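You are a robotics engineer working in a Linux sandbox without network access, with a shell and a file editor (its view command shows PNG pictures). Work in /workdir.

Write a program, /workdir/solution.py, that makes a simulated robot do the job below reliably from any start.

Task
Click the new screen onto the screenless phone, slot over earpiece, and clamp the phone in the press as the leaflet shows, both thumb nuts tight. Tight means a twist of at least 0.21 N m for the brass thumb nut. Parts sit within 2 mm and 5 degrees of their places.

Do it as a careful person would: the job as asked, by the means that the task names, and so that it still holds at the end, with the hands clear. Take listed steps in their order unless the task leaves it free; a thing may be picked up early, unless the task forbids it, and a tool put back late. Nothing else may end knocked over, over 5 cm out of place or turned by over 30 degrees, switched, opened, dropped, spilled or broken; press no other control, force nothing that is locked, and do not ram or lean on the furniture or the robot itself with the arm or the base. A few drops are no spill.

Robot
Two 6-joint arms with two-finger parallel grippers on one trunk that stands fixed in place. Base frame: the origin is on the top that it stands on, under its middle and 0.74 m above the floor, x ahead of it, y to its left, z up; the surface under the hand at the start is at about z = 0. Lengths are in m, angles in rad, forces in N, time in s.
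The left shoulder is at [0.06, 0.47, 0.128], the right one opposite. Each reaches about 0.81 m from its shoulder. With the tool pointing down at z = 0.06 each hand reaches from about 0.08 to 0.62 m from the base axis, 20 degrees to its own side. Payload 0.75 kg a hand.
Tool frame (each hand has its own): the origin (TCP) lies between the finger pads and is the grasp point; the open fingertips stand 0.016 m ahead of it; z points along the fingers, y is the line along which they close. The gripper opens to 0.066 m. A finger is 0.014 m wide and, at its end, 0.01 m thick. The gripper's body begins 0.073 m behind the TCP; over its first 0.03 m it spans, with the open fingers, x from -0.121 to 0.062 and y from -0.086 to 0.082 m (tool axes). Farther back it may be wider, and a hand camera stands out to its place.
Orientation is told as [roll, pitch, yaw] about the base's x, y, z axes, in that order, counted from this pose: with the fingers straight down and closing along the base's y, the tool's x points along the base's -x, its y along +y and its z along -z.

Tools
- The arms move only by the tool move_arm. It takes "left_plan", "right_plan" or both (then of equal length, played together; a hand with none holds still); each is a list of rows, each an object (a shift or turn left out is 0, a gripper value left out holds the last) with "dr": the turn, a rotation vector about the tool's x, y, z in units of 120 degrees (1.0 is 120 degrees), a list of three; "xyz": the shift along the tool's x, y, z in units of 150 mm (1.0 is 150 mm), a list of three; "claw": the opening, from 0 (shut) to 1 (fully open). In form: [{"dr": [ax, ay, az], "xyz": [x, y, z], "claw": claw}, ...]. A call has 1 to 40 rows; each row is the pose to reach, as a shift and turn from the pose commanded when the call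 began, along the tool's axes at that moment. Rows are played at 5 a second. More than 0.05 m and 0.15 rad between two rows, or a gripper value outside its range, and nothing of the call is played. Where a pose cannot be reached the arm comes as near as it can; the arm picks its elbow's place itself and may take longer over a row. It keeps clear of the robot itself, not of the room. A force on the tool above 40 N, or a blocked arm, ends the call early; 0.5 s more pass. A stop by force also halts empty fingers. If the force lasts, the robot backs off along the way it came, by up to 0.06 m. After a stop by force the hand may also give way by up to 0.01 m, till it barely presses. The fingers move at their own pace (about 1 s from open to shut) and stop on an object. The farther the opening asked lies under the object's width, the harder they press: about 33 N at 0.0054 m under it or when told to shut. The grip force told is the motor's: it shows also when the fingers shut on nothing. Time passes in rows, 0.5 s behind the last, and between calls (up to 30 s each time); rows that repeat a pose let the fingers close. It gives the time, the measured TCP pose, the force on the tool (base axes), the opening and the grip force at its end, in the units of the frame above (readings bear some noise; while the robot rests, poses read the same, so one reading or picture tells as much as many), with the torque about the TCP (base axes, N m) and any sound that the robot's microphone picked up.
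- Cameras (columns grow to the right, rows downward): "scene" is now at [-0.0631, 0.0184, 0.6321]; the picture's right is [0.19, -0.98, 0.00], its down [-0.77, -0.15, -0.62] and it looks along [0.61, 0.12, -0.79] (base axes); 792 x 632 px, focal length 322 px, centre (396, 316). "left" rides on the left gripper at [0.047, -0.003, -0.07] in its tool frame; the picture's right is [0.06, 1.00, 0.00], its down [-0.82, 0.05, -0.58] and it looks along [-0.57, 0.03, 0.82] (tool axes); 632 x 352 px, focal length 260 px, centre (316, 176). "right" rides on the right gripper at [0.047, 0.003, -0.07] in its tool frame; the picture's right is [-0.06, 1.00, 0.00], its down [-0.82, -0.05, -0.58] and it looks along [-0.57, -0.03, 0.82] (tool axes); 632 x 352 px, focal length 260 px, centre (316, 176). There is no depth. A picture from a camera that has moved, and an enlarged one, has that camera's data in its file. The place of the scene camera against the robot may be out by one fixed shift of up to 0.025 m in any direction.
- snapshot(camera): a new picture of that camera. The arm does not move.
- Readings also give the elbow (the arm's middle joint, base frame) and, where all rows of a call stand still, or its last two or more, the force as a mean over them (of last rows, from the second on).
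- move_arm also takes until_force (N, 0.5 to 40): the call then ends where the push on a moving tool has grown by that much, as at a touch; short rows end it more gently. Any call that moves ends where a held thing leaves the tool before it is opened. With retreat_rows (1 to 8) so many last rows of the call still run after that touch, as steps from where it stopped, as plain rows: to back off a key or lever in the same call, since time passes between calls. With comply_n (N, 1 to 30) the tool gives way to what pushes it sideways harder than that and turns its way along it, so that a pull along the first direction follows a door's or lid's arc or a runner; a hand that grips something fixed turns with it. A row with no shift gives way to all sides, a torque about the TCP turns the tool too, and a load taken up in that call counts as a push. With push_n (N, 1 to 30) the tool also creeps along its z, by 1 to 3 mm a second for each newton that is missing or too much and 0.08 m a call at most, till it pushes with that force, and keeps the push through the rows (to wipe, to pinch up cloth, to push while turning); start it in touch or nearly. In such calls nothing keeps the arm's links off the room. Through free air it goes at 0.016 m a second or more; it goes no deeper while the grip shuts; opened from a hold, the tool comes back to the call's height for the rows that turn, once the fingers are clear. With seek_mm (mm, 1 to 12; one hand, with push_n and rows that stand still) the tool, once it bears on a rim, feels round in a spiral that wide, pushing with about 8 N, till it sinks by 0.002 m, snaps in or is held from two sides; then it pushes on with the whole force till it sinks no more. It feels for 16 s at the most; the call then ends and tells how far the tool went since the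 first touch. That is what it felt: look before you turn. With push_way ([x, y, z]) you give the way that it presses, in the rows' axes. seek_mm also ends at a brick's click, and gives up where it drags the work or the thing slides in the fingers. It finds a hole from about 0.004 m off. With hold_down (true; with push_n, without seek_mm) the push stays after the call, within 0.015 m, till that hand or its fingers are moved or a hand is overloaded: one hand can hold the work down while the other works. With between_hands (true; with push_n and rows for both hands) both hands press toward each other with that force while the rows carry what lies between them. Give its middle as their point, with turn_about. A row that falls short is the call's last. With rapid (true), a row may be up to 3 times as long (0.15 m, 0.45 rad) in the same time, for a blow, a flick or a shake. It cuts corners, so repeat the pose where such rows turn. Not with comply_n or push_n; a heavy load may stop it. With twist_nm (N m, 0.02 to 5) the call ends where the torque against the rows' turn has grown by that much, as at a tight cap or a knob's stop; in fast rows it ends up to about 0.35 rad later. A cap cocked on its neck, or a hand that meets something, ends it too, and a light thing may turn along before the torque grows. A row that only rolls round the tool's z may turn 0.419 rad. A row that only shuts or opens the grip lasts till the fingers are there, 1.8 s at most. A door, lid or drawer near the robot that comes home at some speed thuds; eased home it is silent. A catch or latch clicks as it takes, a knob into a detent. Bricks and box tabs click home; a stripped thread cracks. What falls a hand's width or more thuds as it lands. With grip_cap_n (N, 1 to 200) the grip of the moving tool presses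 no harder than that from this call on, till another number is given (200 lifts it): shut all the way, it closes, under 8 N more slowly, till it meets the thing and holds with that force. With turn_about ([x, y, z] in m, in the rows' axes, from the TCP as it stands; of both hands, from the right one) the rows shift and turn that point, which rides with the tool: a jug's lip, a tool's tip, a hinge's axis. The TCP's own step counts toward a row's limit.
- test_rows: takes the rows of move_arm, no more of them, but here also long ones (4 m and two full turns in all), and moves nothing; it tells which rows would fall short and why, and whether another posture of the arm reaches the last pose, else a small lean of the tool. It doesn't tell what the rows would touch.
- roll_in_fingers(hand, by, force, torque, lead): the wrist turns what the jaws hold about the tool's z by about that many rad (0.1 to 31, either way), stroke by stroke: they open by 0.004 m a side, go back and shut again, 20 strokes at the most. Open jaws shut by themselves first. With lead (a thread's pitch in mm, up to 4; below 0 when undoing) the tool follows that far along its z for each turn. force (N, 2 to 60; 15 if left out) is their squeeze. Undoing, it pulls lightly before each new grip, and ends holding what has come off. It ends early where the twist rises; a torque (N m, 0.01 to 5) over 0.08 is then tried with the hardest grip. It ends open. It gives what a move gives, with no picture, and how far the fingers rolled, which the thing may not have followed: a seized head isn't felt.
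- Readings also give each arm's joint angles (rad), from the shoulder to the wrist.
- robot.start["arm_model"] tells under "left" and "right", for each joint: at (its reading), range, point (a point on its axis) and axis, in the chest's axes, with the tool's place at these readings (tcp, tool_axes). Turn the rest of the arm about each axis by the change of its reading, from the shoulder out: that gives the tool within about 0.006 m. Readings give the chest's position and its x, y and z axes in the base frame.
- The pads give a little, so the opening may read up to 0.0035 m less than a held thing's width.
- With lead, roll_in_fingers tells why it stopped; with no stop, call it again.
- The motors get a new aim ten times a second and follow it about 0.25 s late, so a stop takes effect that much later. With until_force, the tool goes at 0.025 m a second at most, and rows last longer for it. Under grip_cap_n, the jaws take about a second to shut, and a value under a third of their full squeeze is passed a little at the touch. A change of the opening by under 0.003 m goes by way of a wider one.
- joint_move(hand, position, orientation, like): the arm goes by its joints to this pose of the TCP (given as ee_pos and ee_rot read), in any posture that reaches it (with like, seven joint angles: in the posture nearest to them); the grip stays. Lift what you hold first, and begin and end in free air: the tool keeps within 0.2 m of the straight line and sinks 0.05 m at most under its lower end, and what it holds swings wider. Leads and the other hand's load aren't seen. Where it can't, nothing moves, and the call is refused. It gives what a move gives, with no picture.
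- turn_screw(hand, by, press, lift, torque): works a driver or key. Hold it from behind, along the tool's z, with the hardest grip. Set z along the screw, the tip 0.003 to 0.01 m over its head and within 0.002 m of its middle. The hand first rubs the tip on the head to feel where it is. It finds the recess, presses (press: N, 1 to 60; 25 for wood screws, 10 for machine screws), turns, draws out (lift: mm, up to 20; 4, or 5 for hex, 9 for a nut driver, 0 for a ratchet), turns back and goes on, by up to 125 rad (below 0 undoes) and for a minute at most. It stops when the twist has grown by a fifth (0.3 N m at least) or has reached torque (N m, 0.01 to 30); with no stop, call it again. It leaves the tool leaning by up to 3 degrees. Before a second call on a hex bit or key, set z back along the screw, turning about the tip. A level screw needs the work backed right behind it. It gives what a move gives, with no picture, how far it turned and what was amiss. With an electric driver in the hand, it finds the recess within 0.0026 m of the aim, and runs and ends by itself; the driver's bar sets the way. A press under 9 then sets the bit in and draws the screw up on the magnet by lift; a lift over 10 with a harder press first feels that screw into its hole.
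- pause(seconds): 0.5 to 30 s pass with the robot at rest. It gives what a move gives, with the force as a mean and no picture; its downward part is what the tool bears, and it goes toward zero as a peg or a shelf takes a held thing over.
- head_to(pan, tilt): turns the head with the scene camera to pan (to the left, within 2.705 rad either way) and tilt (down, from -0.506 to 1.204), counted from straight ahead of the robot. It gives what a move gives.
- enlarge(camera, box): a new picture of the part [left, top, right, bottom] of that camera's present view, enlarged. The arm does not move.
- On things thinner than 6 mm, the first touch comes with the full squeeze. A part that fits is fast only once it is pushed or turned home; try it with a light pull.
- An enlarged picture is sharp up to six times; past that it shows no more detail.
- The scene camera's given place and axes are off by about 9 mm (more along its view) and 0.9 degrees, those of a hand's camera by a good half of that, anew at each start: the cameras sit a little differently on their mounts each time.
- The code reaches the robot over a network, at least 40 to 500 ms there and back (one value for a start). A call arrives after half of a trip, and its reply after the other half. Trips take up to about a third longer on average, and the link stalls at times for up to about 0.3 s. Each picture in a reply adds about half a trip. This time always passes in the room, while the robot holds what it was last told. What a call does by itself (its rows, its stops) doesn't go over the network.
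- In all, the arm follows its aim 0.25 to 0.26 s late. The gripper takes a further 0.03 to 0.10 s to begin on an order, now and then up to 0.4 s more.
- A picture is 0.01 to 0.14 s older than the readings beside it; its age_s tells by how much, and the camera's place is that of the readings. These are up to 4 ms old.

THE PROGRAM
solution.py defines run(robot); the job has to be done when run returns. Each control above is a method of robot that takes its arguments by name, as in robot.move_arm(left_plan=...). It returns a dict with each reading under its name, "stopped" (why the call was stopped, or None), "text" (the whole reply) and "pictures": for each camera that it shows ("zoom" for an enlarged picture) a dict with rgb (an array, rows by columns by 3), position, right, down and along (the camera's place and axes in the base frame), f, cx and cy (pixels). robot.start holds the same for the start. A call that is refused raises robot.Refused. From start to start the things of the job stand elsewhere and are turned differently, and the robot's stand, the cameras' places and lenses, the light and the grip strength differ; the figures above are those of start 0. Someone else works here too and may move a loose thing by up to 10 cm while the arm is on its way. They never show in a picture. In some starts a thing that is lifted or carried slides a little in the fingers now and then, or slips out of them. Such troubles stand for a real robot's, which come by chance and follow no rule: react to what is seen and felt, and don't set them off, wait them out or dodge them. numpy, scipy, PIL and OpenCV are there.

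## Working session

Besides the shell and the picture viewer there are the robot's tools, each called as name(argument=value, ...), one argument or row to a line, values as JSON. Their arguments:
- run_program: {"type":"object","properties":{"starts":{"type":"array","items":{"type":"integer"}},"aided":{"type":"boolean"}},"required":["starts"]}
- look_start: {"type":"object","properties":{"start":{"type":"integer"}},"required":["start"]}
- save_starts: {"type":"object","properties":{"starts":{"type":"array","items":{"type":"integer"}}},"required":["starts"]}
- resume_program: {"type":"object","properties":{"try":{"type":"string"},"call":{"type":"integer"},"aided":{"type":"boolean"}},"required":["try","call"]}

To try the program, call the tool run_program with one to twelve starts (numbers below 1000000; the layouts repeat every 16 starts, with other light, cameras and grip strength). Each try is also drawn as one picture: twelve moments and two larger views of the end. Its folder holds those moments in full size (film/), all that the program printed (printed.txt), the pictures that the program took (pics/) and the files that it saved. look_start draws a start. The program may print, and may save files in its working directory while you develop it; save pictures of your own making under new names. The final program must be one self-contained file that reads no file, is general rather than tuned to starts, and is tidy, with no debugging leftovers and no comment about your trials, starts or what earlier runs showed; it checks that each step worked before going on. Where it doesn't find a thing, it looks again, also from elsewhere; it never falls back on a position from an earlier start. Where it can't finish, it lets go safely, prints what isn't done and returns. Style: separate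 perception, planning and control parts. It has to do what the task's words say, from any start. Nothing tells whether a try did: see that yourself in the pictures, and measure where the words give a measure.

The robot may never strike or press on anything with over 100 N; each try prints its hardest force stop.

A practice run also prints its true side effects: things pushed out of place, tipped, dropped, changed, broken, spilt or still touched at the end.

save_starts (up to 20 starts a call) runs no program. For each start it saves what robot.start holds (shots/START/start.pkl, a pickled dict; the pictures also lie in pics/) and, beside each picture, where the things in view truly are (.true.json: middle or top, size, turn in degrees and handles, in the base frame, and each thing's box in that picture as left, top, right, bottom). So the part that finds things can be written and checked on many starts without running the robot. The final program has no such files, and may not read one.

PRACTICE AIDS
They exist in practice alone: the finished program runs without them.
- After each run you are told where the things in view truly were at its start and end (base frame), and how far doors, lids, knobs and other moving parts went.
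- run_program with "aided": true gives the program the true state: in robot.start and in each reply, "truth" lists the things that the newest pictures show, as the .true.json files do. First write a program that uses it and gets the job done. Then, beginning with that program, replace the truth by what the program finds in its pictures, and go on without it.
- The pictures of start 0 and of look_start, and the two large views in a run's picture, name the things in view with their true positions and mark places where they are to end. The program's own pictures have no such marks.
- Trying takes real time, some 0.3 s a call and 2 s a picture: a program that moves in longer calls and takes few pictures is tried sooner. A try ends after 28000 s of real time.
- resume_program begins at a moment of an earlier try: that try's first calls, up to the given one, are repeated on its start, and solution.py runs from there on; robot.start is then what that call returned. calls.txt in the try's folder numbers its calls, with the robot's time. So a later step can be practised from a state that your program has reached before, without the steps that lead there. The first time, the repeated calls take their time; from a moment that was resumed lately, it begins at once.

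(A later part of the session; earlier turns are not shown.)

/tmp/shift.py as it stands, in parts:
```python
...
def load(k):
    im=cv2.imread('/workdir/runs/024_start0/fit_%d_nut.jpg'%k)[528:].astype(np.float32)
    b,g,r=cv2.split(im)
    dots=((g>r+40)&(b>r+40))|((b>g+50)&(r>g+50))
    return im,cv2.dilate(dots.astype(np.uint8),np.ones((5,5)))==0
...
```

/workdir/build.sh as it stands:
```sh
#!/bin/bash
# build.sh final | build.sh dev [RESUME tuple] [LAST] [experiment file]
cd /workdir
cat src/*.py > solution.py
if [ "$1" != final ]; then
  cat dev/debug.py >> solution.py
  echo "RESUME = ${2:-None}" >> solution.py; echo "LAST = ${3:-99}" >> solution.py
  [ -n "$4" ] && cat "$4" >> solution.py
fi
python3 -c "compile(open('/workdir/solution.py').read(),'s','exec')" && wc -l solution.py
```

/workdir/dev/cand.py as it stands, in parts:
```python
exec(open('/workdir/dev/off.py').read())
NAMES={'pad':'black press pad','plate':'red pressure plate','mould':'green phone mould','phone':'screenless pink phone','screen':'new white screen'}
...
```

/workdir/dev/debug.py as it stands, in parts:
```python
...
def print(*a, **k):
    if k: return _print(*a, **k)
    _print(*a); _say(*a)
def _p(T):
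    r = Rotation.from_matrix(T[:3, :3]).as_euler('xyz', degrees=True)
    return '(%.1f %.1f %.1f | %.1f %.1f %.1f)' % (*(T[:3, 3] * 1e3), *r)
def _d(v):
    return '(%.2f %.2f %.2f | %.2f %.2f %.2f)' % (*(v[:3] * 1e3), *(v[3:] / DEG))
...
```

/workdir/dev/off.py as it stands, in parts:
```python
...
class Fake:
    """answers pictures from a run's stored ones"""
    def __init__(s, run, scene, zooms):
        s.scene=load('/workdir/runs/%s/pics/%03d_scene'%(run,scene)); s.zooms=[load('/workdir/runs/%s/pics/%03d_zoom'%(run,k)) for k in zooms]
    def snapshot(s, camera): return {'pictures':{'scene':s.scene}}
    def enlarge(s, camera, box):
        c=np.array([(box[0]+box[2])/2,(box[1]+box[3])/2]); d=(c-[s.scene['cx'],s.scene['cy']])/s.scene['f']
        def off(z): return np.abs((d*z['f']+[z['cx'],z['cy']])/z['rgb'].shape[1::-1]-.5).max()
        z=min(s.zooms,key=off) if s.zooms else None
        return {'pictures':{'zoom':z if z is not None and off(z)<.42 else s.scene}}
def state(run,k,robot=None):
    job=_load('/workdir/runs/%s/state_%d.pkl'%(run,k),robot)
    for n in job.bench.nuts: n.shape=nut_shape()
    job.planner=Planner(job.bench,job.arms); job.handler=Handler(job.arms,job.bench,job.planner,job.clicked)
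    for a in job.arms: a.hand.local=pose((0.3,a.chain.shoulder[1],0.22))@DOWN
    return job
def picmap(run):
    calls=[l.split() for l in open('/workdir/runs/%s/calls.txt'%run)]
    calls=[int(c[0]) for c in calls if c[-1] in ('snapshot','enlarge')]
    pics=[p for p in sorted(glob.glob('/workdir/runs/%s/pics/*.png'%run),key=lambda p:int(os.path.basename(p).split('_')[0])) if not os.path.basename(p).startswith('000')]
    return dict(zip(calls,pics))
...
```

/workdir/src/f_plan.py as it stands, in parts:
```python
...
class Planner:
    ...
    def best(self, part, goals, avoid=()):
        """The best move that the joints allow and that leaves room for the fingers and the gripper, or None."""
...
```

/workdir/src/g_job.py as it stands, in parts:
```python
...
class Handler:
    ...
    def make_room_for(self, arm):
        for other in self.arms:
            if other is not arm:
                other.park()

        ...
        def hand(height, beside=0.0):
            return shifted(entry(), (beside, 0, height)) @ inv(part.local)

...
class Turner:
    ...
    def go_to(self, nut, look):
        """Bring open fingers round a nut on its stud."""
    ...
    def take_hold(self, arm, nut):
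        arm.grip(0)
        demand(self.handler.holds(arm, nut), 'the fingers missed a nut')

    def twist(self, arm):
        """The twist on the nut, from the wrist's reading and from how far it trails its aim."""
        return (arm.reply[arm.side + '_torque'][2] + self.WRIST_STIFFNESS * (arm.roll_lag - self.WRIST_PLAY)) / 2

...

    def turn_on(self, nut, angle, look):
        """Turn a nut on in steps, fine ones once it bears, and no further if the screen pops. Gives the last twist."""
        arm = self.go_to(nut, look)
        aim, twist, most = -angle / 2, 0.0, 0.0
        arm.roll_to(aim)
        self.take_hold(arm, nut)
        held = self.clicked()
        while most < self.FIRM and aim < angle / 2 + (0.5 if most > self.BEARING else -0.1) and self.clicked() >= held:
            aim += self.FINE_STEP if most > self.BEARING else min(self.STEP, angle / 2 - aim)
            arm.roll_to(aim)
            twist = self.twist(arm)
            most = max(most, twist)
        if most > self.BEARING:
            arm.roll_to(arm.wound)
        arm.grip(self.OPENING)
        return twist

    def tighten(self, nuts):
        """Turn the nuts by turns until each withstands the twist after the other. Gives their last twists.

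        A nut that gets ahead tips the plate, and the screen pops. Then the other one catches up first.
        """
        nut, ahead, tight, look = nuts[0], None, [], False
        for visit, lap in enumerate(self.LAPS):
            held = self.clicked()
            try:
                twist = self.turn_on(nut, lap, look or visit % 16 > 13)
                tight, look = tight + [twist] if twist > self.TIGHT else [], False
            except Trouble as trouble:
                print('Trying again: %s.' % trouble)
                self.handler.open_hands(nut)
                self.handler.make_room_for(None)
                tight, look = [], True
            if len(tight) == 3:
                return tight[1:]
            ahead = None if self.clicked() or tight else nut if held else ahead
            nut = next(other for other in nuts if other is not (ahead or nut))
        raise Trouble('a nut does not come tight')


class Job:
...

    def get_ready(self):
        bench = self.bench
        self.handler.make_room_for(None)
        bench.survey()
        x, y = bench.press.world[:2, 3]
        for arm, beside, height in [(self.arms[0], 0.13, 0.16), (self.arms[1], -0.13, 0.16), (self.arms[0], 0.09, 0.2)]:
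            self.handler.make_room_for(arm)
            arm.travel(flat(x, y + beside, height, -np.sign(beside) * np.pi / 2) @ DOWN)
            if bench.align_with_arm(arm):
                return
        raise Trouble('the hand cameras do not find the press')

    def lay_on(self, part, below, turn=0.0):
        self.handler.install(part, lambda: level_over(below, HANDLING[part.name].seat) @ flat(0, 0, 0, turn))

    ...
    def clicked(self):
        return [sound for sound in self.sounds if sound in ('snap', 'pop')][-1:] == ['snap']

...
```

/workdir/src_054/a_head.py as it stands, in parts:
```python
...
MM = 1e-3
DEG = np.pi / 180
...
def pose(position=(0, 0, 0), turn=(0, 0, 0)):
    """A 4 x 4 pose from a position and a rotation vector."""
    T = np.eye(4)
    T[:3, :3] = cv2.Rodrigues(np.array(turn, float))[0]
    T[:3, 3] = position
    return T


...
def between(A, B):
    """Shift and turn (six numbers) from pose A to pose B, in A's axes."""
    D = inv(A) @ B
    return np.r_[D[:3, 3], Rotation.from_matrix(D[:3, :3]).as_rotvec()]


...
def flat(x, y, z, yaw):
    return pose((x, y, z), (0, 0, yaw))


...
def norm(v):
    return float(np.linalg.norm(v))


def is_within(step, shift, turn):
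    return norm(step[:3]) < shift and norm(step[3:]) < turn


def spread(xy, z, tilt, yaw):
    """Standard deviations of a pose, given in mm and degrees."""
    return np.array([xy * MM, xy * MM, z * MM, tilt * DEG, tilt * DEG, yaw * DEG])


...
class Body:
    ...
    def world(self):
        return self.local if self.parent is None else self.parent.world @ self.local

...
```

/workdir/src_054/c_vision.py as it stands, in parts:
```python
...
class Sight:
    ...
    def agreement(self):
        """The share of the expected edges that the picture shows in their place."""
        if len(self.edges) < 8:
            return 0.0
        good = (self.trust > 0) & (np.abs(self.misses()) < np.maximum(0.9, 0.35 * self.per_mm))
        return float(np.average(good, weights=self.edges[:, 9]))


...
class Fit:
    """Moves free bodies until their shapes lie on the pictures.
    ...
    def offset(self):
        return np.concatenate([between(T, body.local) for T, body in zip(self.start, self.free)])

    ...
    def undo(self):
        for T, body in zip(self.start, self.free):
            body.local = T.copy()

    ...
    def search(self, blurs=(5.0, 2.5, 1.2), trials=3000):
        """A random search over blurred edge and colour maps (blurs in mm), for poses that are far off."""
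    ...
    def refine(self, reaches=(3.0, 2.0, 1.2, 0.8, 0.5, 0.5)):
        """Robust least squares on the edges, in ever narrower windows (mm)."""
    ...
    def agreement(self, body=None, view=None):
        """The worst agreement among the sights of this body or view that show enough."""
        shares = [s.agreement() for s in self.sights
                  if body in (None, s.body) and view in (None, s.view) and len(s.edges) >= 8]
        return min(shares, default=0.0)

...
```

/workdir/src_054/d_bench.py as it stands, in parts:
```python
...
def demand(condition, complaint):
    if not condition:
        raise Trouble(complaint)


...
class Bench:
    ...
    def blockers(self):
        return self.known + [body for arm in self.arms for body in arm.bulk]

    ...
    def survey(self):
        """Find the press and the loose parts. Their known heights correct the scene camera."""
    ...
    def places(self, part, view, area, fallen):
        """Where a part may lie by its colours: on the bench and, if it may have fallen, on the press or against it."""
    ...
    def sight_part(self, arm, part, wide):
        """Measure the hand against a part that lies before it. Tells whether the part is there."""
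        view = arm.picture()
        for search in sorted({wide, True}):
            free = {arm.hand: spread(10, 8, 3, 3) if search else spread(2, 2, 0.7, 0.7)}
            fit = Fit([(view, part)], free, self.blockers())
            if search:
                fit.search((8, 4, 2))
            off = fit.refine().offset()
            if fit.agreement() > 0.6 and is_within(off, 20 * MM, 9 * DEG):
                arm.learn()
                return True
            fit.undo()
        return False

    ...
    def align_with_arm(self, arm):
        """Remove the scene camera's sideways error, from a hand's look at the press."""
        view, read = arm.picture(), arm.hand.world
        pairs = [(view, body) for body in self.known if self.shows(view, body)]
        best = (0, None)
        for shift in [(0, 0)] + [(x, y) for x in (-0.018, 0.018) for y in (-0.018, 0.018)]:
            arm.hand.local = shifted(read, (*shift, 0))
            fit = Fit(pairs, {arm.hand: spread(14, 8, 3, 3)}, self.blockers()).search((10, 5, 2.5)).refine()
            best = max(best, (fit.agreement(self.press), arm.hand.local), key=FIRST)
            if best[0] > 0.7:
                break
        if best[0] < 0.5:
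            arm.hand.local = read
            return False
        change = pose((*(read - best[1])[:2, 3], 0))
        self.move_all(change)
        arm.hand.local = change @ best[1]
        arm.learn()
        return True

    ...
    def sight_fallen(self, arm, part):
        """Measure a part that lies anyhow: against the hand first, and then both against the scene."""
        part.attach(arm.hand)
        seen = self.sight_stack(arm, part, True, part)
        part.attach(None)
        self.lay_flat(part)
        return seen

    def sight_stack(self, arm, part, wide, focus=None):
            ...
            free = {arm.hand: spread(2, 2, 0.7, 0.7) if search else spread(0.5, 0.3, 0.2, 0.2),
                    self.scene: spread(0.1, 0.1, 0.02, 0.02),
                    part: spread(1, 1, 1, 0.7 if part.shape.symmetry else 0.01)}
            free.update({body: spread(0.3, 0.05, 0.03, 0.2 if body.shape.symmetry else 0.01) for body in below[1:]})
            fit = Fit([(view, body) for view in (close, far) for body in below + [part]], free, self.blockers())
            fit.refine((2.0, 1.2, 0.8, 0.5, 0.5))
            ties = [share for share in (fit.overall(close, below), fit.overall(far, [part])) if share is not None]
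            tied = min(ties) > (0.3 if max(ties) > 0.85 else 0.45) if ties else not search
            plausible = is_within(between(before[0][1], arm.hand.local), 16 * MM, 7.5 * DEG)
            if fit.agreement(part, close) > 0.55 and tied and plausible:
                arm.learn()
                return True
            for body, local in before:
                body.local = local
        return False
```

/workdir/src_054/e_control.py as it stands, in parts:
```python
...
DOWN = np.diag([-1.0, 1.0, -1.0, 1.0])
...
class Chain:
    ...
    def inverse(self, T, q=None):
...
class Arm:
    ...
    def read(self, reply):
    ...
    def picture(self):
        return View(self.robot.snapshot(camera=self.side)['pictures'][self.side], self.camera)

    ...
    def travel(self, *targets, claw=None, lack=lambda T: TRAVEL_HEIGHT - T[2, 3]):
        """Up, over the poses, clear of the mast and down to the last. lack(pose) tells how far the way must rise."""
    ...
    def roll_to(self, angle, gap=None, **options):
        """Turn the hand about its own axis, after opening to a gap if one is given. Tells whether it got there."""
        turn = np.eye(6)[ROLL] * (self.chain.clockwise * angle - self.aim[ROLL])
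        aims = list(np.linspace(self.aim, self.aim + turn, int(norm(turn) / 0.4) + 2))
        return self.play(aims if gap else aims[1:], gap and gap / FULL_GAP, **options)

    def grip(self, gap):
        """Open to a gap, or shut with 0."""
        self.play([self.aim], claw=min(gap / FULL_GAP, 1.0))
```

```bash
cd /workdir; cat > /tmp/tw.py <<'E'
import glob,re,sys
for f in sorted(glob.glob('runs/0[45]*/log.txt')):
    cur=[];vis=[]
    for l in open(f):
        m=re.search(r'twist (-?[\d.]+) wound',l)
        if m: cur.append(float(m.group(1)))
        m=re.search(r'TURN (\d) \(([\d.]+).* ([Sp]) z',l)
        if m: vis.append((m.group(1),m.group(3),cur)); cur=[]
    if not vis: continue
    odd=[(k,v) for k,v in enumerate(vis) if v[2] and max(v[2])>0.2 and v[2][-1]<max(v[2])-0.05]
    free=[t for v in vis[:3] for t in v[2]]
    print(f.split('/')[1],len(vis),'free %.2f'%(sum(free)/len(free)),' '.join('%s%s:%.2f'%(v[0],v[1] if v[1]=='p' else '',max(v[2])) for v in vis[-7:] if v[2]))
    if '602' not in f:
        for k,v in odd: print('      ',k,v)
E
python3 /tmp/tw.py | cut -c1-200; sed -n 1,12p runs/055_start602/calls.txt | cut -c1-200
```

```text
044_start105 11 free 0.04 1:0.07 0:0.06 1:0.08 0:0.10 1:0.38 0:0.37 1:0.36
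044_start106 12 free 0.03 0p:0.05 1:0.09 0:0.10 1:0.15 0:0.37 1:0.36 0:0.39
044_start107 12 free 0.03 0:0.04 1:0.08 0:0.13 1:0.28 0:0.38 1:0.35 0:0.35
044_start109 13 free 0.03 1:0.05 0:0.08 1:0.07 0p:0.27 1:0.33 0:0.35 1:0.35
       9 ('0', 'p', [0.09, 0.1, 0.21, 0.24, 0.27, 0.08])
044_start110 11 free 0.03 1:0.02 0:0.09 1:0.07 0:0.09 1:0.33 0:0.36 1:0.35
044_start111 18 free 0.04 0p:0.05 0p:0.05 0:0.11 1:0.17 0:0.34 1:0.35 0:0.36
044_start118 15 free 0.03 1:0.08 0:0.08 1:0.17 0:0.20 1:0.35 0:0.36 1:0.36
044_start119 14 free 0.03 0:0.05 1:0.07 0:0.10 1:0.16 0:0.38 1:0.35 0:0.39
045_start208 13 free 0.04 1:0.06 0:0.07 1:0.08 0:0.07 1:0.36 0:0.32 1:0.35
045_start209 11 free 0.04 1:0.06 0:0.06 1:0.06 0:0.10 1:0.39 0:0.36 1:0.39
045_start210 13 free 0.03 1:0.03 0:0.08 1:0.07 0p:0.34 1:0.39 0:0.35 1:0.36
       9 ('0', 'p', [0.04, 0.17, 0.19, 0.2, 0.24, 0.27, 0.31, 0.34, 0.02])
045_start211 11 free 0.03 1:0.10 0:0.02 1:0.09 0:0.07 1:0.40 0:0.36 1:0.36
045_start212 15 free 0.01 1:0.06 0:0.09 1:0.14 0:0.27 1:0.37 0:0.38 1:0.36
045_start213 14 free 0.04 0:0.06 1:0.08 0:0.12 1:0.12 0:0.36 1:0.37 0:0.40
045_start222 12 free 0.03 0:0.07 1:0.06 0:0.09 1:0.15 0:0.37 1:0.35 0:0.35
045_start228 12 free 0.03 0:0.09 1:0.10 0:0.12 1:0.14 0:0.37 1:0.35 0:0.39
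046_start230 11 free 0.05 1:0.07 0:0.07 1:0.08 0:0.09 1:0.41 0:0.33 1:0.37
046_start231 13 free 0.04 1:0.03 0:0.08 1:0.08 0:0.09 1:0.35 0:0.37 1:0.37
046_start232 12 free 0.04 0:0.06 1:0.08 0:0.07 1:0.10 0:0.40 1:0.35 0:0.42
046_start233 14 free 0.03 0:0.04 1:0.07 0:0.10 1:0.10 0:0.38 1:0.36 0:0.36
046_start234 12 free 0.02 0:0.06 1:0.07 0:0.09 1:0.17 0:0.35 1:0.35 0:0.38
046_start235 13 free 0.03 1:0.08 0:0.12 1:0.31 0:0.07 1:0.47 0:0.44 1:0.46
       8 ('1', 'S', [0.09, 0.17, 0.21, 0.2, 0.26, 0.31, 0.04])
046_start236 12 free 0.02 0:0.04 1:0.07 0:0.08 1:0.14 0:0.40 1:0.39 0:0.46
046_start237 13 free 0.04 1p:0.03 0p:0.04 0:0.07 1:0.14 0:0.30 1:0.39 0:0.35
046_start239 12 free 0.03 0:0.04 1:0.09 0:0.11 1:0.11 0:0.30 1:0.35 0:0.38
046_start243 12 free 0.03 0:0.05 1:0.07 0:0.11 1:0.14 0:0.35 1:0.35 0:0.38
047_start304 12 free 0.04 0:0.06 1:0.06 0:0.13 1:0.10 0:0.44 1:0.35 0:0.35
047_start306 11 free 0.00 1:0.07 0:0.03 1:0.10 0:0.10 1:0.37 0:0.35 1:0.44
047_start307 13 free 0.02 1:0.08 0:0.08 1p:0.38 0:0.32 1:0.37 0:0.35 1:0.40
       9 ('0', 'S', [0.3, 0.27, 0.27, 0.28, 0.26, 0.28, 0.27, 0.25, 0.22, 0.21, 0.32, 0.25, 0.25, 0.25])
047_start308 12 free 0.01 0:0.05 1:0.05 0:0.07 1:0.16 0:0.41 1:0.38 0:0.36
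047_start309 14 free 0.03 0p:0.07 1:0.10 0p:0.16 1:0.26 0:0.36 1:0.35 0:0.40
047_start310 14 free 0.03 0:0.08 1:0.07 0:0.09 1:0.27 0:0.36 1:0.36 0:0.40
047_start314 14 free 0.03 0:0.07 1:0.08 0p:0.08 1:0.28 0:0.35 1:0.38 0:0.38
047_start316 12 free 0.04 0:0.05 1:0.08 0:0.10 1:0.27 0:0.37 1:0.39 0:0.44
047_start318 14 free 0.04 0:0.12 1:0.10 0:0.31 1:0.17 0:0.37 1:0.35 0:0.37
       9 ('0', 'S', [0.07, 0.2, 0.22, 0.27, 0.31, 0.31, 0.06])
052_start230 3 free 0.11 1p:0.07 0:0.31 1:0.06
       1 ('0', 'S', [0.22, 0.2, 0.23, 0.21, 0.19, 0.23, 0.28, 0.31, 0.25, 0.25, 0.13, 0.13, 0.07, 0.03, 0.02, -0.02, 0.02, -0.08, -0.04])
053_start108 11 free 0.02 1p:0.06 0p:0.02 1:0.05 0:0.08 1:0.37 0:0.35 1:0.37
053_start308 11 free 0.03 1p:0.01 0p:0.05 1:0.06 0:0.08 1:0.43 0:0.36 1:0.37
053_start401 12 free 0.04 0:0.01 1:0.07 0:0.13 1:0.12 0:0.40 1:0.35 0:0.39
053_start407 29 free 0.04 0:0.24 1:0.04 0p:0.33 1:0.04 0:0.36 1:0.42 0:0.37
       9 ('0', 'p', [0.13, 0.23, 0.28, 0.07])
       22 ('0', 'S', [0.09, 0.08, 0.21, 0.08, 0.14, 0.24, 0.06])
       24 ('0', 'p', [0.3, 0.33, 0.05])
053_start415 11 free 0.03 1p:0.05 0p:0.07 1:0.08 0:0.10 1:0.31 0:0.35 1:0.35
054_start108 23 free 0.04 1:0.04 0:0.02 1:0.10 0:0.11 1:0.34 0:0.35 1:0.45
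054_start308 24 free 0.01 1:0.05 0:0.07 1:0.08 0p:0.29 1:0.33 0:0.35 1:0.36
       20 ('0', 'p', [0.06, 0.14, 0.26, 0.29, 0.06])
054_start401 25 free 0.04 1p:0.04 1:0.05 0:0.14 1:0.25 0:0.35 1:0.39 0:0.39
       8 ('1', 'S', [0.12, 0.1, 0.23, 0.19, 0.24, 0.23, 0.23, 0.22, 0.18, 0.01])
054_start505 25 free 0.02 1:0.06 0:0.07 1:0.16 0:0.34 1:0.35 0:0.35 1:0.38
       21 ('0', 'S', [0.19, 0.2, 0.2, 0.21, 0.19, 0.23, 0.22, 0.25, 0.27, 0.29, 0.34, 0.34, 0.32, 0.24])
054_start510 25 free 0.02 1p:0.03 1:0.04 0:0.11 1:0.09 0:0.37 1:0.35 0:0.38
       8 ('0', 'p', [0.12, 0.08, 0.17, 0.16, 0.16, 0.22, 0.21, 0.31, 0.27, 0.05])
055_start600 11 free 0.03 1:0.05 0:0.08 1:0.06 0:0.08 1:0.35 0:0.39 1:0.36
055_start601 12 free 0.03 0:0.05 1:0.06 0:0.08 1:0.12 0:0.35 1:0.35 0:0.38
055_start602 44 free 0.03 0:0.33 1:0.32 0:0.34 1:0.32 0:0.36 1:0.31 0:0.34
055_start603 12 free 0.03 0:0.07 1:0.08 0:0.11 1:0.33 0:0.35 1:0.42 0:0.45
       8 ('1', 'S', [0.07, 0.21, 0.2, 0.21, 0.25, 0.27, 0.28, 0.27, 0.33, 0.32, 0.23, 0.15])
055_start604 12 free 0.03 0:0.05 1p:0.06 0p:0.05 0:0.16 1:0.42 0:0.37 1:0.41
055_start606 14 free 0.02 0p:0.06 0p:0.07 0:0.16 1:0.27 0:0.35 1:0.36 0:0.39
055_start607 11 free 0.03 1:0.05 0:0.07 1:0.10 0:0.09 1:0.35 0:0.36 1:0.36
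055_start608 12 free 0.04 0:0.08 1:0.08 0:0.07 1:0.08 0:0.37 1:0.36 0:0.36
055_start609 12 free 0.04 0:0.04 1p:0.07 0p:0.03 0:0.13 1:0.38 0:0.37 1:0.42
1 3.3 s joint_move
2 5.6 s joint_move
3 6.1 s snapshot
4 7.6 s enlarge
5 9.8 s enlarge
6 13.3 s enlarge
7 15.0 s enlarge
8 21.4 s enlarge
9 24.9 s enlarge
10 26.7 s enlarge
11 28.1 s enlarge
12 34.4 s move_arm
```

```bash
cd /workdir; cat > /tmp/t605.py <<'E'
exec(open('/workdir/dev/off.py').read())
import re
run='055_start605'; m=picmap(run); L=open('/workdir/runs/%s/log.txt'%run).read().split('\n')
def P(t):
    v=[float(x) for x in t.replace('|','').split()]
    return pose(np.array(v[:3])*MM, Rotation.from_euler('xyz',v[3:],degrees=True).as_rotvec())
job=state(run,2,None); b=job.bench; arm=job.arms[1]
print(_p(b.phone.world), _p(b.press.world), _p(b.screen.world), _p(b.plate.world))
arm.hand.local=P('162.9 -249.8 86.6 | 0.0 -5.1 105.3')@DOWN
class R:
    def snapshot(s,camera): return {'pictures':{camera:load(m[39])}}
arm.robot=R()
for k,bl in zip((-1,1),arm.blades): bl.local=pose((0,k*0.033,0))
view=arm.picture()
fit=Fit([(view,b.phone)],{arm.hand:spread(10,8,3,3)},b.blockers()); fit.search((8,4,2)); off=fit.refine().offset()
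print(fit.agreement(), _d(off), norm(off[:3]), norm(off[3:])/DEG)
E
python3 /tmp/t605.py; grep -h -E "^\[.*\] part .* True" runs/04[4-7]*/log.txt runs/05[3-5]*/log.txt | python3 -c "
import sys,re,numpy as np
A=[];E=[]
for l in sys.stdin:
    m=re.search(r'hand moved \(([^)]*)\) err \(([^)]*)\)',l); v=np.array(m.group(1).replace('|','').split(),float); A.append((np.linalg.norm(v[:3]),np.linalg.norm(v[3:]))); v=np.array(m.group(2).replace('|','').split(),float); E.append((np.linalg.norm(v[:3]),np.linalg.norm(v[3:])))
A=np.array(A);E=np.array(E);print(len(A)); print(np.sort(A[:,0])[-25:].round(1)); print(np.sort(A[:,1])[-25:].round(1));print(np.sort(E[:,0])[-25:].round(1)); print(np.sort(E[:,1])[-25:].round(1))
"; grep -h -E "^\[.*\] stack .* True" runs/04[4-7]*/log.txt runs/05[3-5]*/log.txt | python3 -c "
import sys,re,numpy as np
A=[]
for l in sys.stdin:
    m=re.search(r'hand moved \(([^)]*)\) err \(([^)]*)\)',l); v=np.array(m.group(1).replace('|','').split(),float); A.append((np.linalg.norm(v[:3]),np.linalg.norm(v[3:])))
A=np.array(A);print(len(A)); print(np.sort(A[:,0])[-25:].round(1)); print(np.sort(A[:,1])[-25:].round(1))
"; grep -A1 -E "^\[.*\] (part|stack|nut|held) .* False" runs/04[4-7]*/log.txt runs/05[3-5]*/log.txt | grep -v 605 | grep -E "c\.[a-z]+:" | cut -c1-170 | head -70
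```

```text
(162.9 -253.2 14.0 | 0.0 0.0 -74.8) (278.1 13.9 0.0 | -0.0 -0.0 91.3) (245.5 -230.5 14.0 | 0.0 0.0 -74.8) (343.7 275.7 14.0 | 0.0 0.0 76.5)
0.9739776951672863 (10.49 -19.83 1.02 | -0.26 3.77 -1.45) 0.022463161664849993 4.052127929753225
1025
[ 7.4  7.5  7.5  7.6  7.7  7.9  8.1  8.3  8.6  9.1  9.1  9.2  9.4  9.4
  9.7  9.9 10.5 10.7 10.9 11.1 12.  12.8 13.3 17.2 17.9]
[4.5 4.6 4.6 4.6 4.7 4.8 4.8 4.8 5.  5.3 5.5 5.8 5.8 5.8 5.9 6.  6.7 6.8
 6.9 7.  7.1 7.2 7.6 8.5 8.7]
[12.2 12.4 12.4 12.4 12.5 12.6 12.8 12.9 13.1 13.3 13.4 13.8 14.  14.8
 15.1 15.1 15.4 15.7 16.1 16.3 17.1 17.2 18.3 20.4 20.9]
[ 7.4  7.4  7.4  7.4  7.5  7.5  7.6  7.6  7.7  7.7  7.7  7.9  7.9  8.
  8.   8.1  8.1  8.2  8.4  8.5  8.5  8.8  9.   9.4 14.6]
2587
[ 5.4  5.5  5.6  5.7  5.8  6.1  6.2  6.4  6.5  6.5  6.6  6.8  6.9  7.
  7.1  7.3  7.6  8.3  8.4  8.6  9.8 10.2 10.5 11.8 19.6]
[ 2.6  2.7  2.8  2.9  3.   3.   3.   3.   3.1  3.1  3.1  3.3  3.4  3.4
  3.5  3.5  3.6  3.6  4.3  4.3  4.4  4.6  7.   7.1 11.5]
runs/044_start105/log.txt-[242  649s]        c.nut:0.95/79
runs/044_start110/log.txt-[212  522s]        c.nut:0.52/79
runs/044_start119/log.txt-[148  408s]        c.nut:0.06/79
runs/045_start209/log.txt-[ 17  734s]        c.mould:0.39/91
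runs/045_start211/log.txt-[ 49  842s]        c.press:0.36/39 c.phone:0.91/209 f.press:0.79/142 f.mould:0.93/140 f.phone:0.94/136
runs/045_start222/log.txt-[197 1413s]        c.nut:0.54/70
runs/045_start222/log.txt-[208 1494s]        c.press:0.85/101 c.mould:0.92/45 c.phone:0.77/22 c.screen:1.00/20 c.pad:0.93/56 c.plate:0.98/71 c.nut:0.54/79 f.press:0.92/64
runs/045_start222/log.txt-[210 1507s]        c.nut:0.37/69
runs/045_start222/log.txt-[221 1590s]        c.press:0.88/99 c.mould:0.97/44 c.phone:0.82/22 c.screen:1.00/20 c.pad:0.93/56 c.plate:0.93/72 c.nut:0.54/80 f.press:0.93/69 
runs/045_start222/log.txt-[238 1688s]        c.nut:0.40/77
runs/045_start222/log.txt-[253 1782s]        c.nut:0.58/78
runs/045_start228/log.txt-[232 1613s]        c.nut:0.42/26
runs/045_start228/log.txt-[286 1922s]        c.press:0.23/22 c.mould:0.71/38 c.phone:0.50/14 c.pad:0.81/36 c.plate:0.27/60 c.nut:0.31/80 c.nut:0.85/96 f.nut:0.93/90
runs/045_start228/log.txt-[326 2184s]        c.press:0.36/40 c.mould:0.44/43 c.phone:0.38/21 c.screen:0.55/20 c.pad:0.57/41 c.plate:0.36/72 c.nut:0.50/17 c.nut:0.97/78 f.
runs/046_start234/log.txt-[219  949s]        c.nut:0.87/94 f.press:0.81/9 f.mould:0.83/20 f.phone:0.00/8 f.screen:0.91/10 f.pad:0.86/16
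runs/046_start234/log.txt-[265 1273s]        c.nut:0.61/79
runs/046_start234/log.txt-[280 1389s]        c.nut:0.57/60
runs/046_start236/log.txt-[252  970s]        c.plate:0.94/18 c.nut:0.98/60 f.press:0.87/93 f.mould:0.95/64 f.phone:0.05/22 f.screen:0.80/24 f.pad:1.00/34 f.plate:0.98/72 
runs/046_start243/log.txt-[ 31  147s]        c.mould:0.97/107 f.mould:1.00/13
runs/047_start304/log.txt-[ 15   82s]        c.mould:0.73/119
runs/047_start305/log.txt-[ 17   75s]        c.mould:0.30/113
runs/047_start307/log.txt-[207  703s]        c.nut:0.39/51
runs/047_start314/log.txt-[212  722s]        c.nut:0.00/43
runs/053_start108/log.txt-[584 1206s]        c.pad:0.84/68
runs/053_start308/log.txt-[ 17   63s]        c.mould:0.93/124
runs/053_start308/log.txt-[152  304s]        c.press:0.63/46 c.phone:0.00/11 c.screen:0.00/11 c.pad:0.80/20 f.press:0.85/193 f.mould:0.88/78 f.pad:0.68/127
runs/053_start308/log.txt-[558 1055s]        c.pad:0.82/68
runs/053_start308/log.txt-[572 1138s]        c.pad:0.67/72
runs/053_start401/log.txt-[568 1030s]        c.pad:0.52/60
runs/053_start407/log.txt-[594 1093s]        c.pad:0.85/68
runs/053_start407/log.txt-[784 1534s]        c.nut:0.92/73
runs/053_start415/log.txt-[112  231s]        c.press:0.42/49 c.mould:0.60/8 c.phone:0.01/54 c.screen:0.93/46 f.press:0.91/229 f.mould:0.96/158 f.phone:0.43/98 f.screen:0.
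runs/053_start415/log.txt-[576 1048s]        c.pad:0.79/68
runs/054_start108/log.txt-[ 95  235s]        c.press:0.83/18 c.mould:0.93/71 f.press:0.32/103 f.mould:0.41/107
runs/054_start401/log.txt-[286  618s]        c.nut:0.66/27
runs/054_start401/log.txt-[294  639s]        c.nut:0.95/78 f.nut:1.00/15
runs/054_start505/log.txt-[ 17   77s]        c.mould:0.32/96
runs/054_start510/log.txt-[145  351s]        c.press:0.67/55 c.pad:0.44/45 f.press:0.94/161 f.mould:0.92/85 f.phone:0.36/25 f.screen:0.99/60 f.pad:0.68/116
```

```bash
cd /workdir; sed -n 100,355p src/e_control.py; sed -n 322,345p src/g_job.py
```

```text
class Arm:
    """Moves one soft arm so that its true hand comes to the pose asked for.

    The joints sag, stick and then jump. Each aim therefore leads its joint by
    the friction, and fine moves are repeated until the readings are right.
    """

    JUMP, BIAS = 0.002, np.array([3, 6, 6, 5, 5, 4]) * 1e-3
    PUSHING = 18.0

    def __init__(self, robot, side, sounds):
        self.robot, self.side, self.sounds = robot, side, sounds
        self.chain = Chain(robot.start, side)
        self.error = HandError(self.chain)
        self.hand = Body('hand', gripper_shape())
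        self.blades = [Body('blade', blade_shape(k), parent=self.hand) for k in (-1, 1)]
        self.bulk = [self.hand] + self.blades
        self.q = np.array(robot.start[side + '_joint angles'])[JOINTS]
        self.reply = None
        self.read(robot.start)
        self.aim, self.bias, self.load = self.q.copy(), np.zeros(6), 0.0
        self.camera = Body('camera', parent=self.hand)
        self.camera.put(camera_pose(robot.start['pictures'][side]))
        self.mount = self.camera.local
        self.finger_views = []
        self.calibrate_camera(View(robot.start['pictures'][side], self.camera))
        self.parked = False

    # ----- readings -----

    def read(self, reply):
        if reply is not self.reply:
            self.sounds += re.findall('[a-z]+', reply.get('heard') or '')
        self.reply = reply
        turn = Rotation.from_euler('xyz', reply[self.side + '_ee_rot']).as_rotvec()
        self.q = self.chain.inverse(pose(reply[self.side + '_ee_pos'], turn) @ DOWN,
                                    np.array(reply[self.side + '_joint angles'])[JOINTS])
        self.gap = reply[self.side + '_finger_gap']
        self.hand.local = self.true_pose(self.q)
        for k, blade in zip((-1, 1), self.blades):
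            blade.local = pose((0, k * self.gap / 2, 0))

    def true_pose(self, q):
        return moved(self.chain.pose(q), self.error.at(q))

    def joints_for(self, T, near=None):
        q = self.chain.inverse(T, near)
        for _ in range(3):
            q = self.chain.inverse(T @ inv(moved(np.eye(4), self.error.at(q))), q)
        return q

    def learn(self):
        """Take the hand's present, measured pose as true."""
        self.error.learn(self.q, between(self.chain.pose(self.q), self.hand.world))

    def picture(self):
        return View(self.robot.snapshot(camera=self.side)['pictures'][self.side], self.camera)

    def calibrate_camera(self, view):
        """Find how the camera sits on the hand, from the fingers that it sees."""
        fingers = [Body('finger', finger_shape(k), blade.local, self.hand) for k, blade in zip((-1, 1), self.blades)]
        self.finger_views += [(view, finger) for finger in fingers]
        self.camera.local = self.mount
        Fit(self.finger_views, {self.camera: spread(4.5, 5, 0.35, 0.35)}, []).search((4, 2, 1)).refine()

    # ----- moves -----

    def sag(self, q):
        T = self.chain.pose(q)
        outward = (T[:3, 3] - self.chain.shoulder)[:2]
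        lean = T[:2, 2] @ outward / norm(outward)
        shoulder = (42 + 6.5 * self.load) * norm(outward) - 2.5
        return np.array([0, shoulder, 8.5 + 0.8 * self.load, 0, 8 * lean, 0]) * 1e-3 + self.bias

    def friction(self, q):
        return np.array([2.3, 3.5 + 23 * self.chain.radius(q), 7.5, 3.5, 4, 4]) * 1e-3

    def command(self, control, **arguments):
        try:
            self.read(control(**arguments))
        except self.robot.Refused as refusal:
            raise Trouble('the %s arm refused a move (%s)' % (self.side, refusal))

    def play(self, aims, claw=None, **options):
        """Send joint aims as rows. Tells whether they all ran; a stop is a trouble unless the options ask for one."""
        self.parked = False
        for k in range(0, len(aims), 40):
            origin, rows = self.chain.pose(self.aim), []
            for aim in aims[k:k + 40]:
                step = between(origin, self.chain.pose(aim))
                rows.append({'xyz': (step[:3] / 0.15).tolist(), 'dr': (step[3:] / (120 * DEG)).tolist()})
            if claw is not None:
                rows[0]['claw'] = claw
            self.command(self.robot.move_arm, **{self.side + '_plan': rows}, **options)
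            self.aim = aim
            stop = self.reply['stopped'] or ('out of reach' in self.reply['text'] and 'out of reach')
            if stop:
                self.rest()
                demand(options, 'the %s arm was %s' % (self.side, stop.split(';')[0]))
                return False
        return True

    def move_by_joints(self, aim):
        """Set the aim outright. Rows only shift it."""
        T = self.chain.pose(aim)
        self.command(self.robot.joint_move, hand=self.side, position=T[:3, 3].tolist(),
                     orientation=Rotation.from_matrix((T @ DOWN)[:3, :3]).as_euler('xyz').tolist(),
                     like=list(self.reply[self.side + '_joint angles']))
        self.aim = aim

    def rest(self):
        """After a stop, whose place is not told: aim so that the arm stays where it is."""
        self.aim = self.q.copy()
        self.move_by_joints(self.q - self.sag(self.q))

    def spaced(self, aims, stride):
        """The aims with others between them, so that no row is too long."""
        out, last = [], self.aim
        for aim in aims:
            step = between(self.chain.pose(last), self.chain.pose(aim))
            count = int(max(norm(step[:3]) / stride, norm(step[3:]) / 0.12, np.abs(aim - last).max() / 0.12)) + 1
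            out += [last + (aim - last) * (k + 1) / count for k in range(count)]
            last = aim
        return out

    def follow(self, way, stride, claw=None, rest=True, **options):
        """Go along joint readings. At the end the aim lets the joints rest, unless they are to push on."""
        aims, anchor, sense = [], self.q, np.zeros(6)
        for q in way:
            moves = np.abs(q - anchor) > 0.0012
            sense, anchor = np.where(moves, np.sign(q - anchor), sense), np.where(moves, q, anchor)
            aims.append(q - self.sag(q) + sense * self.friction(q))
        last = way[-1] - self.sag(way[-1]) if rest else aims[-1]
        low, high = (self.chain.limits + (0.02, -0.02)).T
        self.play(np.clip(self.spaced(aims, stride) + [aims[-1], last], low, high), claw, **options)

    def line(self, start, target, stride):
        """Joint readings along the straight way from a posture to a pose."""
        origin, way = self.true_pose(start), [start]
        step = between(origin, target)
        count = int(max(norm(step[:3]) / stride, norm(step[3:]) / 0.1)) + 1
        for k in range(count):
            way.append(self.joints_for(moved(origin, step * (k + 1) / count), way[-1]))
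        return way[1:]

    def go(self, *targets, stride=14 * MM, **options):
        """Go straight to each pose in turn."""
        way = [self.q]
        for target in targets:
            way += self.line(way[-1], target, stride)
        self.follow(way[1:], 30 * MM, **options)

    def travel(self, *targets, claw=None, lack=lambda T: TRAVEL_HEIGHT - T[2, 3]):
        """Up, over the poses, clear of the mast and down to the last. lack(pose) tells how far the way must rise."""
        def lifted(T):
            return raised(T, max(lack(T), 0))

        up = self.line(self.q, lifted(self.hand.world), 10 * MM)
        tops = [self.joints_for(lifted(T)) for T in targets]
        across = [up[-1]]
        for goal in [self.clear_of_mast(q) for q in across + tops] + tops[-1:]:
            across += list(np.linspace(across[-1], goal, int(np.abs(goal - across[-1]).max() / 0.02) + 2)[1:])
        across = [self.joints_for(lifted(self.true_pose(q)), q) for q in self.thinned(across)]
        self.follow(self.thinned([self.q] + up) + across + self.line(tops[-1], targets[-1], 20 * MM), 45 * MM, claw)

    def thinned(self, way):
        """The way after its first posture, with as few rows as a calm pace allows."""
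        out = [way[0]]
        for q, after in zip(way[1:], way[2:]):
            step = between(self.chain.pose(out[-1]), self.chain.pose(after))
            if norm(step[:3]) > 32 * MM or norm(step[3:]) > 0.115:
                out.append(q)
        return out[1:] + [way[-1]]

    def clear_of_mast(self, q):
        q = q.copy()
        while norm(self.chain.pose(q)[:2, 3]) < 0.21:
            q[WAIST] -= 0.02
        return q

    def park(self):
        """Go out of the way, to where the arm hides nothing."""
        if not self.parked:
            place = pose((0.3, self.chain.shoulder[1], 0.22)) @ DOWN
            if self.hand.world[2, 3] < 0.2:
                self.travel(place)
            self.move_by_joints(self.chain.inverse(place))
            self.parked = True

    def nudge(self, miss):
        """Lessen miss(q), a vector in m, with the joints that promise most for their jumps."""
        now = miss(self.q)
        J = np.array([miss(self.q + 1e-3 * unit) - now for unit in np.eye(6)]).T / 1e-3
        options = []
        for chosen in list(product((False, True), repeat=6))[1:]:
            step, part = np.zeros(6), J[:, chosen]
            step[list(chosen)] = -np.linalg.solve(part.T @ part + 4e-4 * np.eye(sum(chosen)), part.T @ now)
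            if np.all(np.abs(step[list(chosen)]) > 0.0013):
                options.append((norm(now + J @ step) ** 2 + norm(part * self.JUMP) ** 2, step))
        if options:
            step = min(options, key=FIRST)[1]
            goal = self.q + step
            self.follow([goal], 30 * MM)
            left_over = (step != 0) * np.clip(self.q - goal, -0.005, 0.005)
            self.bias = np.clip(self.bias + 0.2 * left_over, -self.BIAS, self.BIAS)

    def settle(self, miss, good, tries):
        """Nudge until good(miss) holds, but do not keep pushing on something."""
        for _ in range(tries):
            if good(miss(self.q)) or norm(self.reply[self.side + '_force']) > self.PUSHING:
                return
            self.nudge(miss)

    def by_shoulder(self, q, height):
        """The posture that lies higher by the shoulder's turn alone."""
        return q - np.eye(6)[SHOULDER] * height / self.chain.radius(q)

    def sink(self, depth, **options):
        """Go down by the shoulder alone, while the other joints stick where they are."""
        self.follow([self.by_shoulder(self.q, -depth * k) for k in (0.3, 0.65, 1)], 30 * MM, **options)

    def ease(self, force):
        """Take the aim back until the hand presses with no more than about this force."""
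        share, resting = force / max(norm(self.reply[self.side + '_force']), force), self.q - self.sag(self.q)
        if share < 0.8:
            self.play([resting + share * (self.aim - resting)])

    def wipe(self, shift, force):
        """Press down on what is just below, and keep pressing along a level shift."""
        way = self.line(self.q, shifted(self.hand.world, shift), max(3.5 * MM, norm(shift) / 26))
        down = -self.chain.pose(self.aim)[2, :3]
        self.follow([self.q] * 9 + way, 30 * MM, push_n=force, push_way=down.tolist())
        self.rest()

    @property
    def wound(self):
        """How far the wrist is rolled from its middle, clockwise from above."""
        return self.chain.clockwise * self.q[ROLL]

    @property
    def roll_lag(self):
        """How far the wrist's roll trails its aim, clockwise from above."""
        return self.chain.clockwise * self.aim[ROLL] - self.wound

    def roll_to(self, angle, gap=None, **options):
        """Turn the hand about its own axis, after opening to a gap if one is given. Tells whether it got there."""
        turn = np.eye(6)[ROLL] * (self.chain.clockwise * angle - self.aim[ROLL])
        aims = list(np.linspace(self.aim, self.aim + turn, int(norm(turn) / 0.4) + 2))
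        return self.play(aims if gap else aims[1:], gap and gap / FULL_GAP, **options)

    def grip(self, gap):
        """Open to a gap, or shut with 0."""
        self.play([self.aim], claw=min(gap / FULL_GAP, 1.0))


        demand(seen or not is_near(part, seat), 'the %s is not to be seen in the press' % part.name)

    def drag(self, part, arm, T, shift):
        """Drag a part by pressing on its middle with shut fingers."""
        self.make_room_for(arm)
        arm.travel(raised(T, 25 * MM), claw=0.0)
        arm.go(raised(T, 3 * MM + 10 * MM * tilt_of(part.world)))
        arm.wipe(shift * (1 + 12 * MM / norm(shift)), 2.5 + HANDLING[part.name].weight)
        arm.go(raised(arm.hand.world, 30 * MM))

    # ----- whole moves -----

    def put_aside(self, part, move):
        demand(move is not None, 'the %s is out of reach' % part.name)
        self.pick(part, move)
        self.set_down(move.arm, part, move.goal)

    def attempt(self, part, seat, missed):
        """One try at bringing a part to its seat, or into a state from which it gets there. Tells whether it sits."""
        goals = alike(part, seat())
        move = None if is_upset(part) else self.planner.best(part, goals, avoid=missed)
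        hard = move is None or len(missed) >= (1 if tilt_of(part.world) > 2 * DEG else 2)
        stuck = hard and part.shape.symmetry and not self.lies_well(part, move)
        drag = self.planner.drag(part, goals) if stuck else None
```

```bash
cd /workdir; python3 - <<'E'
p='src/d_bench.py'; s=open(p).read()
old='''        """Remove the scene camera's sideways error, from a hand's look at the press."""
'''
new='''        """Measure a hand against the press. The first such look removes the scene camera's sideways error."""
'''
assert old in s; s=s.replace(old,new)
old='''        change = pose((*(read - best[1])[:2, 3], 0))
'''
new='''        first = not any(other.error.places for other in self.arms)
        change = pose((read - best[1])[:3, 3] * (first, first, 0))
'''
assert old in s; s=s.replace(old,new)
old='''            plausible = is_within(between(before[0][1], arm.hand.local), 16 * MM, 7.5 * DEG)
'''
new='''            leeway = 2 if min(fit.agreement(part, close), *ties or [0]) > 0.8 else 1
            plausible = is_within(between(before[0][1], arm.hand.local) / leeway, 16 * MM, 7.5 * DEG)
'''
assert old in s; s=s.replace(old,new)
old="is_within(off, 20 * MM, 9 * DEG)"
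assert old in s; s=s.replace(old,"is_within(off, 20 * MM, 10 * DEG)")
open(p,'w').write(s)

p='src/g_job.py'; s=open(p).read()
old=s[s.index("    def get_ready(self):"):s.index("    def lay_on(self")]
new='''    def show_press_to(self, arm):
        """Tells whether an arm's camera finds the press, from one of two places."""
        (x, y), side = self.bench.press.world[:2, 3], np.sign(arm.chain.shoulder[1])
        self.handler.make_room_for(arm)
        for beside, height in ((0.13, 0.16), (0.09, 0.2)):
            arm.travel(flat(x, y + side * beside, height, -side * np.pi / 2) @ DOWN)
            if self.bench.align_with_arm(arm):
                return True
        return False

    def get_ready(self):
        self.handler.make_room_for(None)
        self.bench.survey()
        demand(sum(self.show_press_to(arm) for arm in self.arms), 'the hand cameras do not find the press')

'''
s=s.replace(old,new)
old=s[s.index("    def turn_on(self"):s.index("    def tighten(self")]
new='''    def is_firm(self, twists):
        """Whether a nut withstands all that is asked, or all that the fingers give: they skip and catch again."""
        peak = int(np.argmax(twists[:-1] or [0]))
        skipped = twists[peak] > max(self.TIGHT, min(twists[peak:]) + 0.15)
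        return twists[-1] > (twists[peak] - 0.06 if skipped else self.FIRM)

    def turn_on(self, nut, angle, look):
        """Turn a nut on in steps, fine ones once it bears, and no further if the screen pops. Gives its twist."""
        arm = self.go_to(nut, look)
        aim, twists, bears = -angle / 2, [0.0], False
        arm.roll_to(aim)
        self.take_hold(arm, nut)
        held = self.clicked()
        while not self.is_firm(twists) and aim < angle / 2 + (0.5 if bears else -0.1) and self.clicked() >= held:
            aim += self.FINE_STEP if bears else min(self.STEP, angle / 2 - aim)
            arm.roll_to(aim)
            twists.append(self.twist(arm))
            bears = max(twists) > self.BEARING
        if bears:
            arm.roll_to(arm.wound)
        arm.grip(self.OPENING)
        return max(twists) if self.is_firm(twists) else twists[-1]

'''
s=s.replace(old,new); open(p,'w').write(s)
E
awk 'length>120' src/*.py
cat > /tmp/firm.py <<'E'
import re,numpy as np,glob
TIGHT,FIRM=0.28,0.345
def is_firm(t):
    peak=int(np.argmax(t[:-1] or [0])); sk=t[peak]>max(TIGHT,min(t[peak:])+0.15)
    return t[-1]>(t[peak]-0.06 if sk else FIRM)
for f in sorted(glob.glob('runs/0[45]*/log.txt')):
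  cur=[0.0];out=[];diff=False
  for l in open(f):
    m=re.search(r'twist (-?[\d.]+) wound',l)
    if m: cur.append(float(m.group(1)))
    if 'TURN' in l:
        k=next((k for k in range(2,len(cur)+1) if is_firm(cur[:k])),None)
        out.append('%.2f%s'%(max(cur[:k]),'F') if k else '%.2f'%cur[-1]); diff|=bool(k and k<len(cur)); cur=[0.0]
  if diff: print(f,' '.join(out))
E
python3 /tmp/firm.py
cat >> /tmp/t605.py <<'E'
fit.undo()
at=[re.search(r'at \(([^)]*)\)',l).group(1) for l in L if re.search(r'\] +r ',l) and int(l[1:4])<47][-1]
class R:
    def snapshot(s,camera): return {'pictures':{camera:load(m[46])}}
    def enlarge(s,camera,box): return {'pictures':{'zoom':load(m[47])}}
arm.robot=b.robot=R(); arm.hand.local=P(at)@DOWN; arm.q=arm.chain.inverse(arm.hand.local)
print(b.sight_fallen(arm,b.phone))
E
python3 /tmp/t605.py; grep -n "def overall" -A8 src/c_vision.py;  grep -n "def agreement" -A8 src/c_vision.py
```

```text
runs/040_start104/log.txt 0.04 0.05 0.02 0.04 0.02 0.07 0.05 0.26 0.31F 0.35F 0.36F
runs/040_start113/log.txt 0.07 0.02 0.03 0.03 0.05 0.06 0.43F 0.35F 0.34F
runs/040_start116/log.txt 0.05 0.05 0.01 0.07 -0.00 0.42F 0.08 0.37F 0.42F 0.34F
runs/043_start108/log.txt 0.02 0.08 0.06 0.07 0.02 0.10 0.04 0.08 0.33F 0.40F 0.35F 0.06 0.06 0.08 0.07 0.09 0.04 0.11 0.06 0.35F 0.38F 0.38F 0.07 0.10 0.09 0.06 0.05 0.04 0.08 0.36F 0.39F 0.40F 0.02 0.04 0.11 0.05 0.09 0.07 0.14 0.07 0.35F 0.35F 0.40F
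runs/046_start231/log.txt 0.01 0.04 0.05 0.03 0.01 0.04 0.01 0.07 0.04 0.07 0.35F 0.34F 0.37F
runs/046_start243/log.txt 0.02 0.05 -0.01 0.01 0.01 0.05 0.07 0.11 0.14 0.35F 0.33F 0.38F
runs/054_start401/log.txt 0.03 0.06 0.02 0.02 0.02 0.08 0.07 0.10 0.01 0.35F 0.34F 0.35F 0.04 0.01 0.03 0.01 0.06 0.08 0.02 0.05 0.14 0.25 0.35F 0.39F 0.39F
runs/055_start602/log.txt 0.02 0.04 0.05 0.07 0.03 0.00 0.04 0.07 0.08 0.02 0.10 0.34F 0.30F 0.30F 0.31F 0.32F 0.35F 0.31F 0.30F 0.04 0.14 -0.01 0.33F 0.03 0.31F 0.34F 0.35F 0.36F 0.33F 0.29F 0.35F 0.33F 0.11 0.32F 0.31F 0.29F 0.32F 0.32F 0.32F 0.34F 0.32F 0.36F 0.31F 0.34F
runs/055_start607/log.txt -0.00 0.05 0.03 0.04 0.04 0.07 0.10 0.09 0.35F 0.30F 0.36F
runs/055_start608/log.txt 0.04 0.08 0.04 0.05 0.04 0.08 0.03 0.07 0.08 0.37F 0.33F 0.36F
(162.9 -253.2 14.0 | 0.0 0.0 -74.8) (278.1 13.9 0.0 | -0.0 -0.0 91.3) (245.5 -230.5 14.0 | 0.0 0.0 -74.8) (343.7 275.7 14.0 | 0.0 0.0 76.5)
0.9739776951672863 (10.49 -19.83 1.02 | -0.26 3.77 -1.45) 0.022463161664849993 4.052127929753225
[4s] stack phone True {} hand moved (11.14 -21.22 1.50 | -0.26 3.37 -1.57) err (11.14 -21.22 1.50 | -0.26 3.37 -1.57)
[4s]        c.press:0.78/28 c.mould:0.95/45 c.phone:0.97/170 f.phone:0.98/178
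[4s]        part moved (-15.01 -20.70 1.91 | -0.05 3.78 -1.46) in press (-264.6 121.1 14.1 | -0.4 0.4 -166.0) in hand (11.4 21.2 -58.2 | 0.2 3.7 178.4)
True
324:    def overall(self, view, bodies):
325-        """The agreement of all that a view should show of these bodies, or None if that is too little."""
326-        sights = [s for s in self.sights if s.view is view and s.body in bodies]
327-        counts = [len(s.edges) * (len(s.edges) >= 8) for s in sights]
328-        return float(np.average([s.agreement() for s in sights], weights=counts)) if sum(counts) >= 25 else None
329-
330-
331-def candidates(view, shape, height, area, count=3, tilt=0.0):
332-    """The best places (score, pose) by its colours for a shape in an area (x0, x1, y0, y1), flat or tilted sideways."""
178:    def agreement(self):
179-        """The share of the expected edges that the picture shows in their place."""
180-        if len(self.edges) < 8:
181-            return 0.0
182-        good = (self.trust > 0) & (np.abs(self.misses()) < np.maximum(0.9, 0.35 * self.per_mm))
183-        return float(np.average(good, weights=self.edges[:, 9]))
184-
185-
186-def image_motion(view, body, points, free):
--
318:    def agreement(self, body=None, view=None):
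319-        """The worst agreement among the sights of this body or view that show enough."""
320-        shares = [s.agreement() for s in self.sights
321-                  if body in (None, s.body) and view in (None, s.view) and len(s.edges) >= 8]
322-        return min(shares, default=0.0)
323-
324-    def overall(self, view, bodies):
325-        """The agreement of all that a view should show of these bodies, or None if that is too little."""
326-        sights = [s for s in self.sights if s.view is view and s.body in bodies]
```

```bash
cd /workdir; ./build.sh dev None 99
```

```text
2644 solution.py
```

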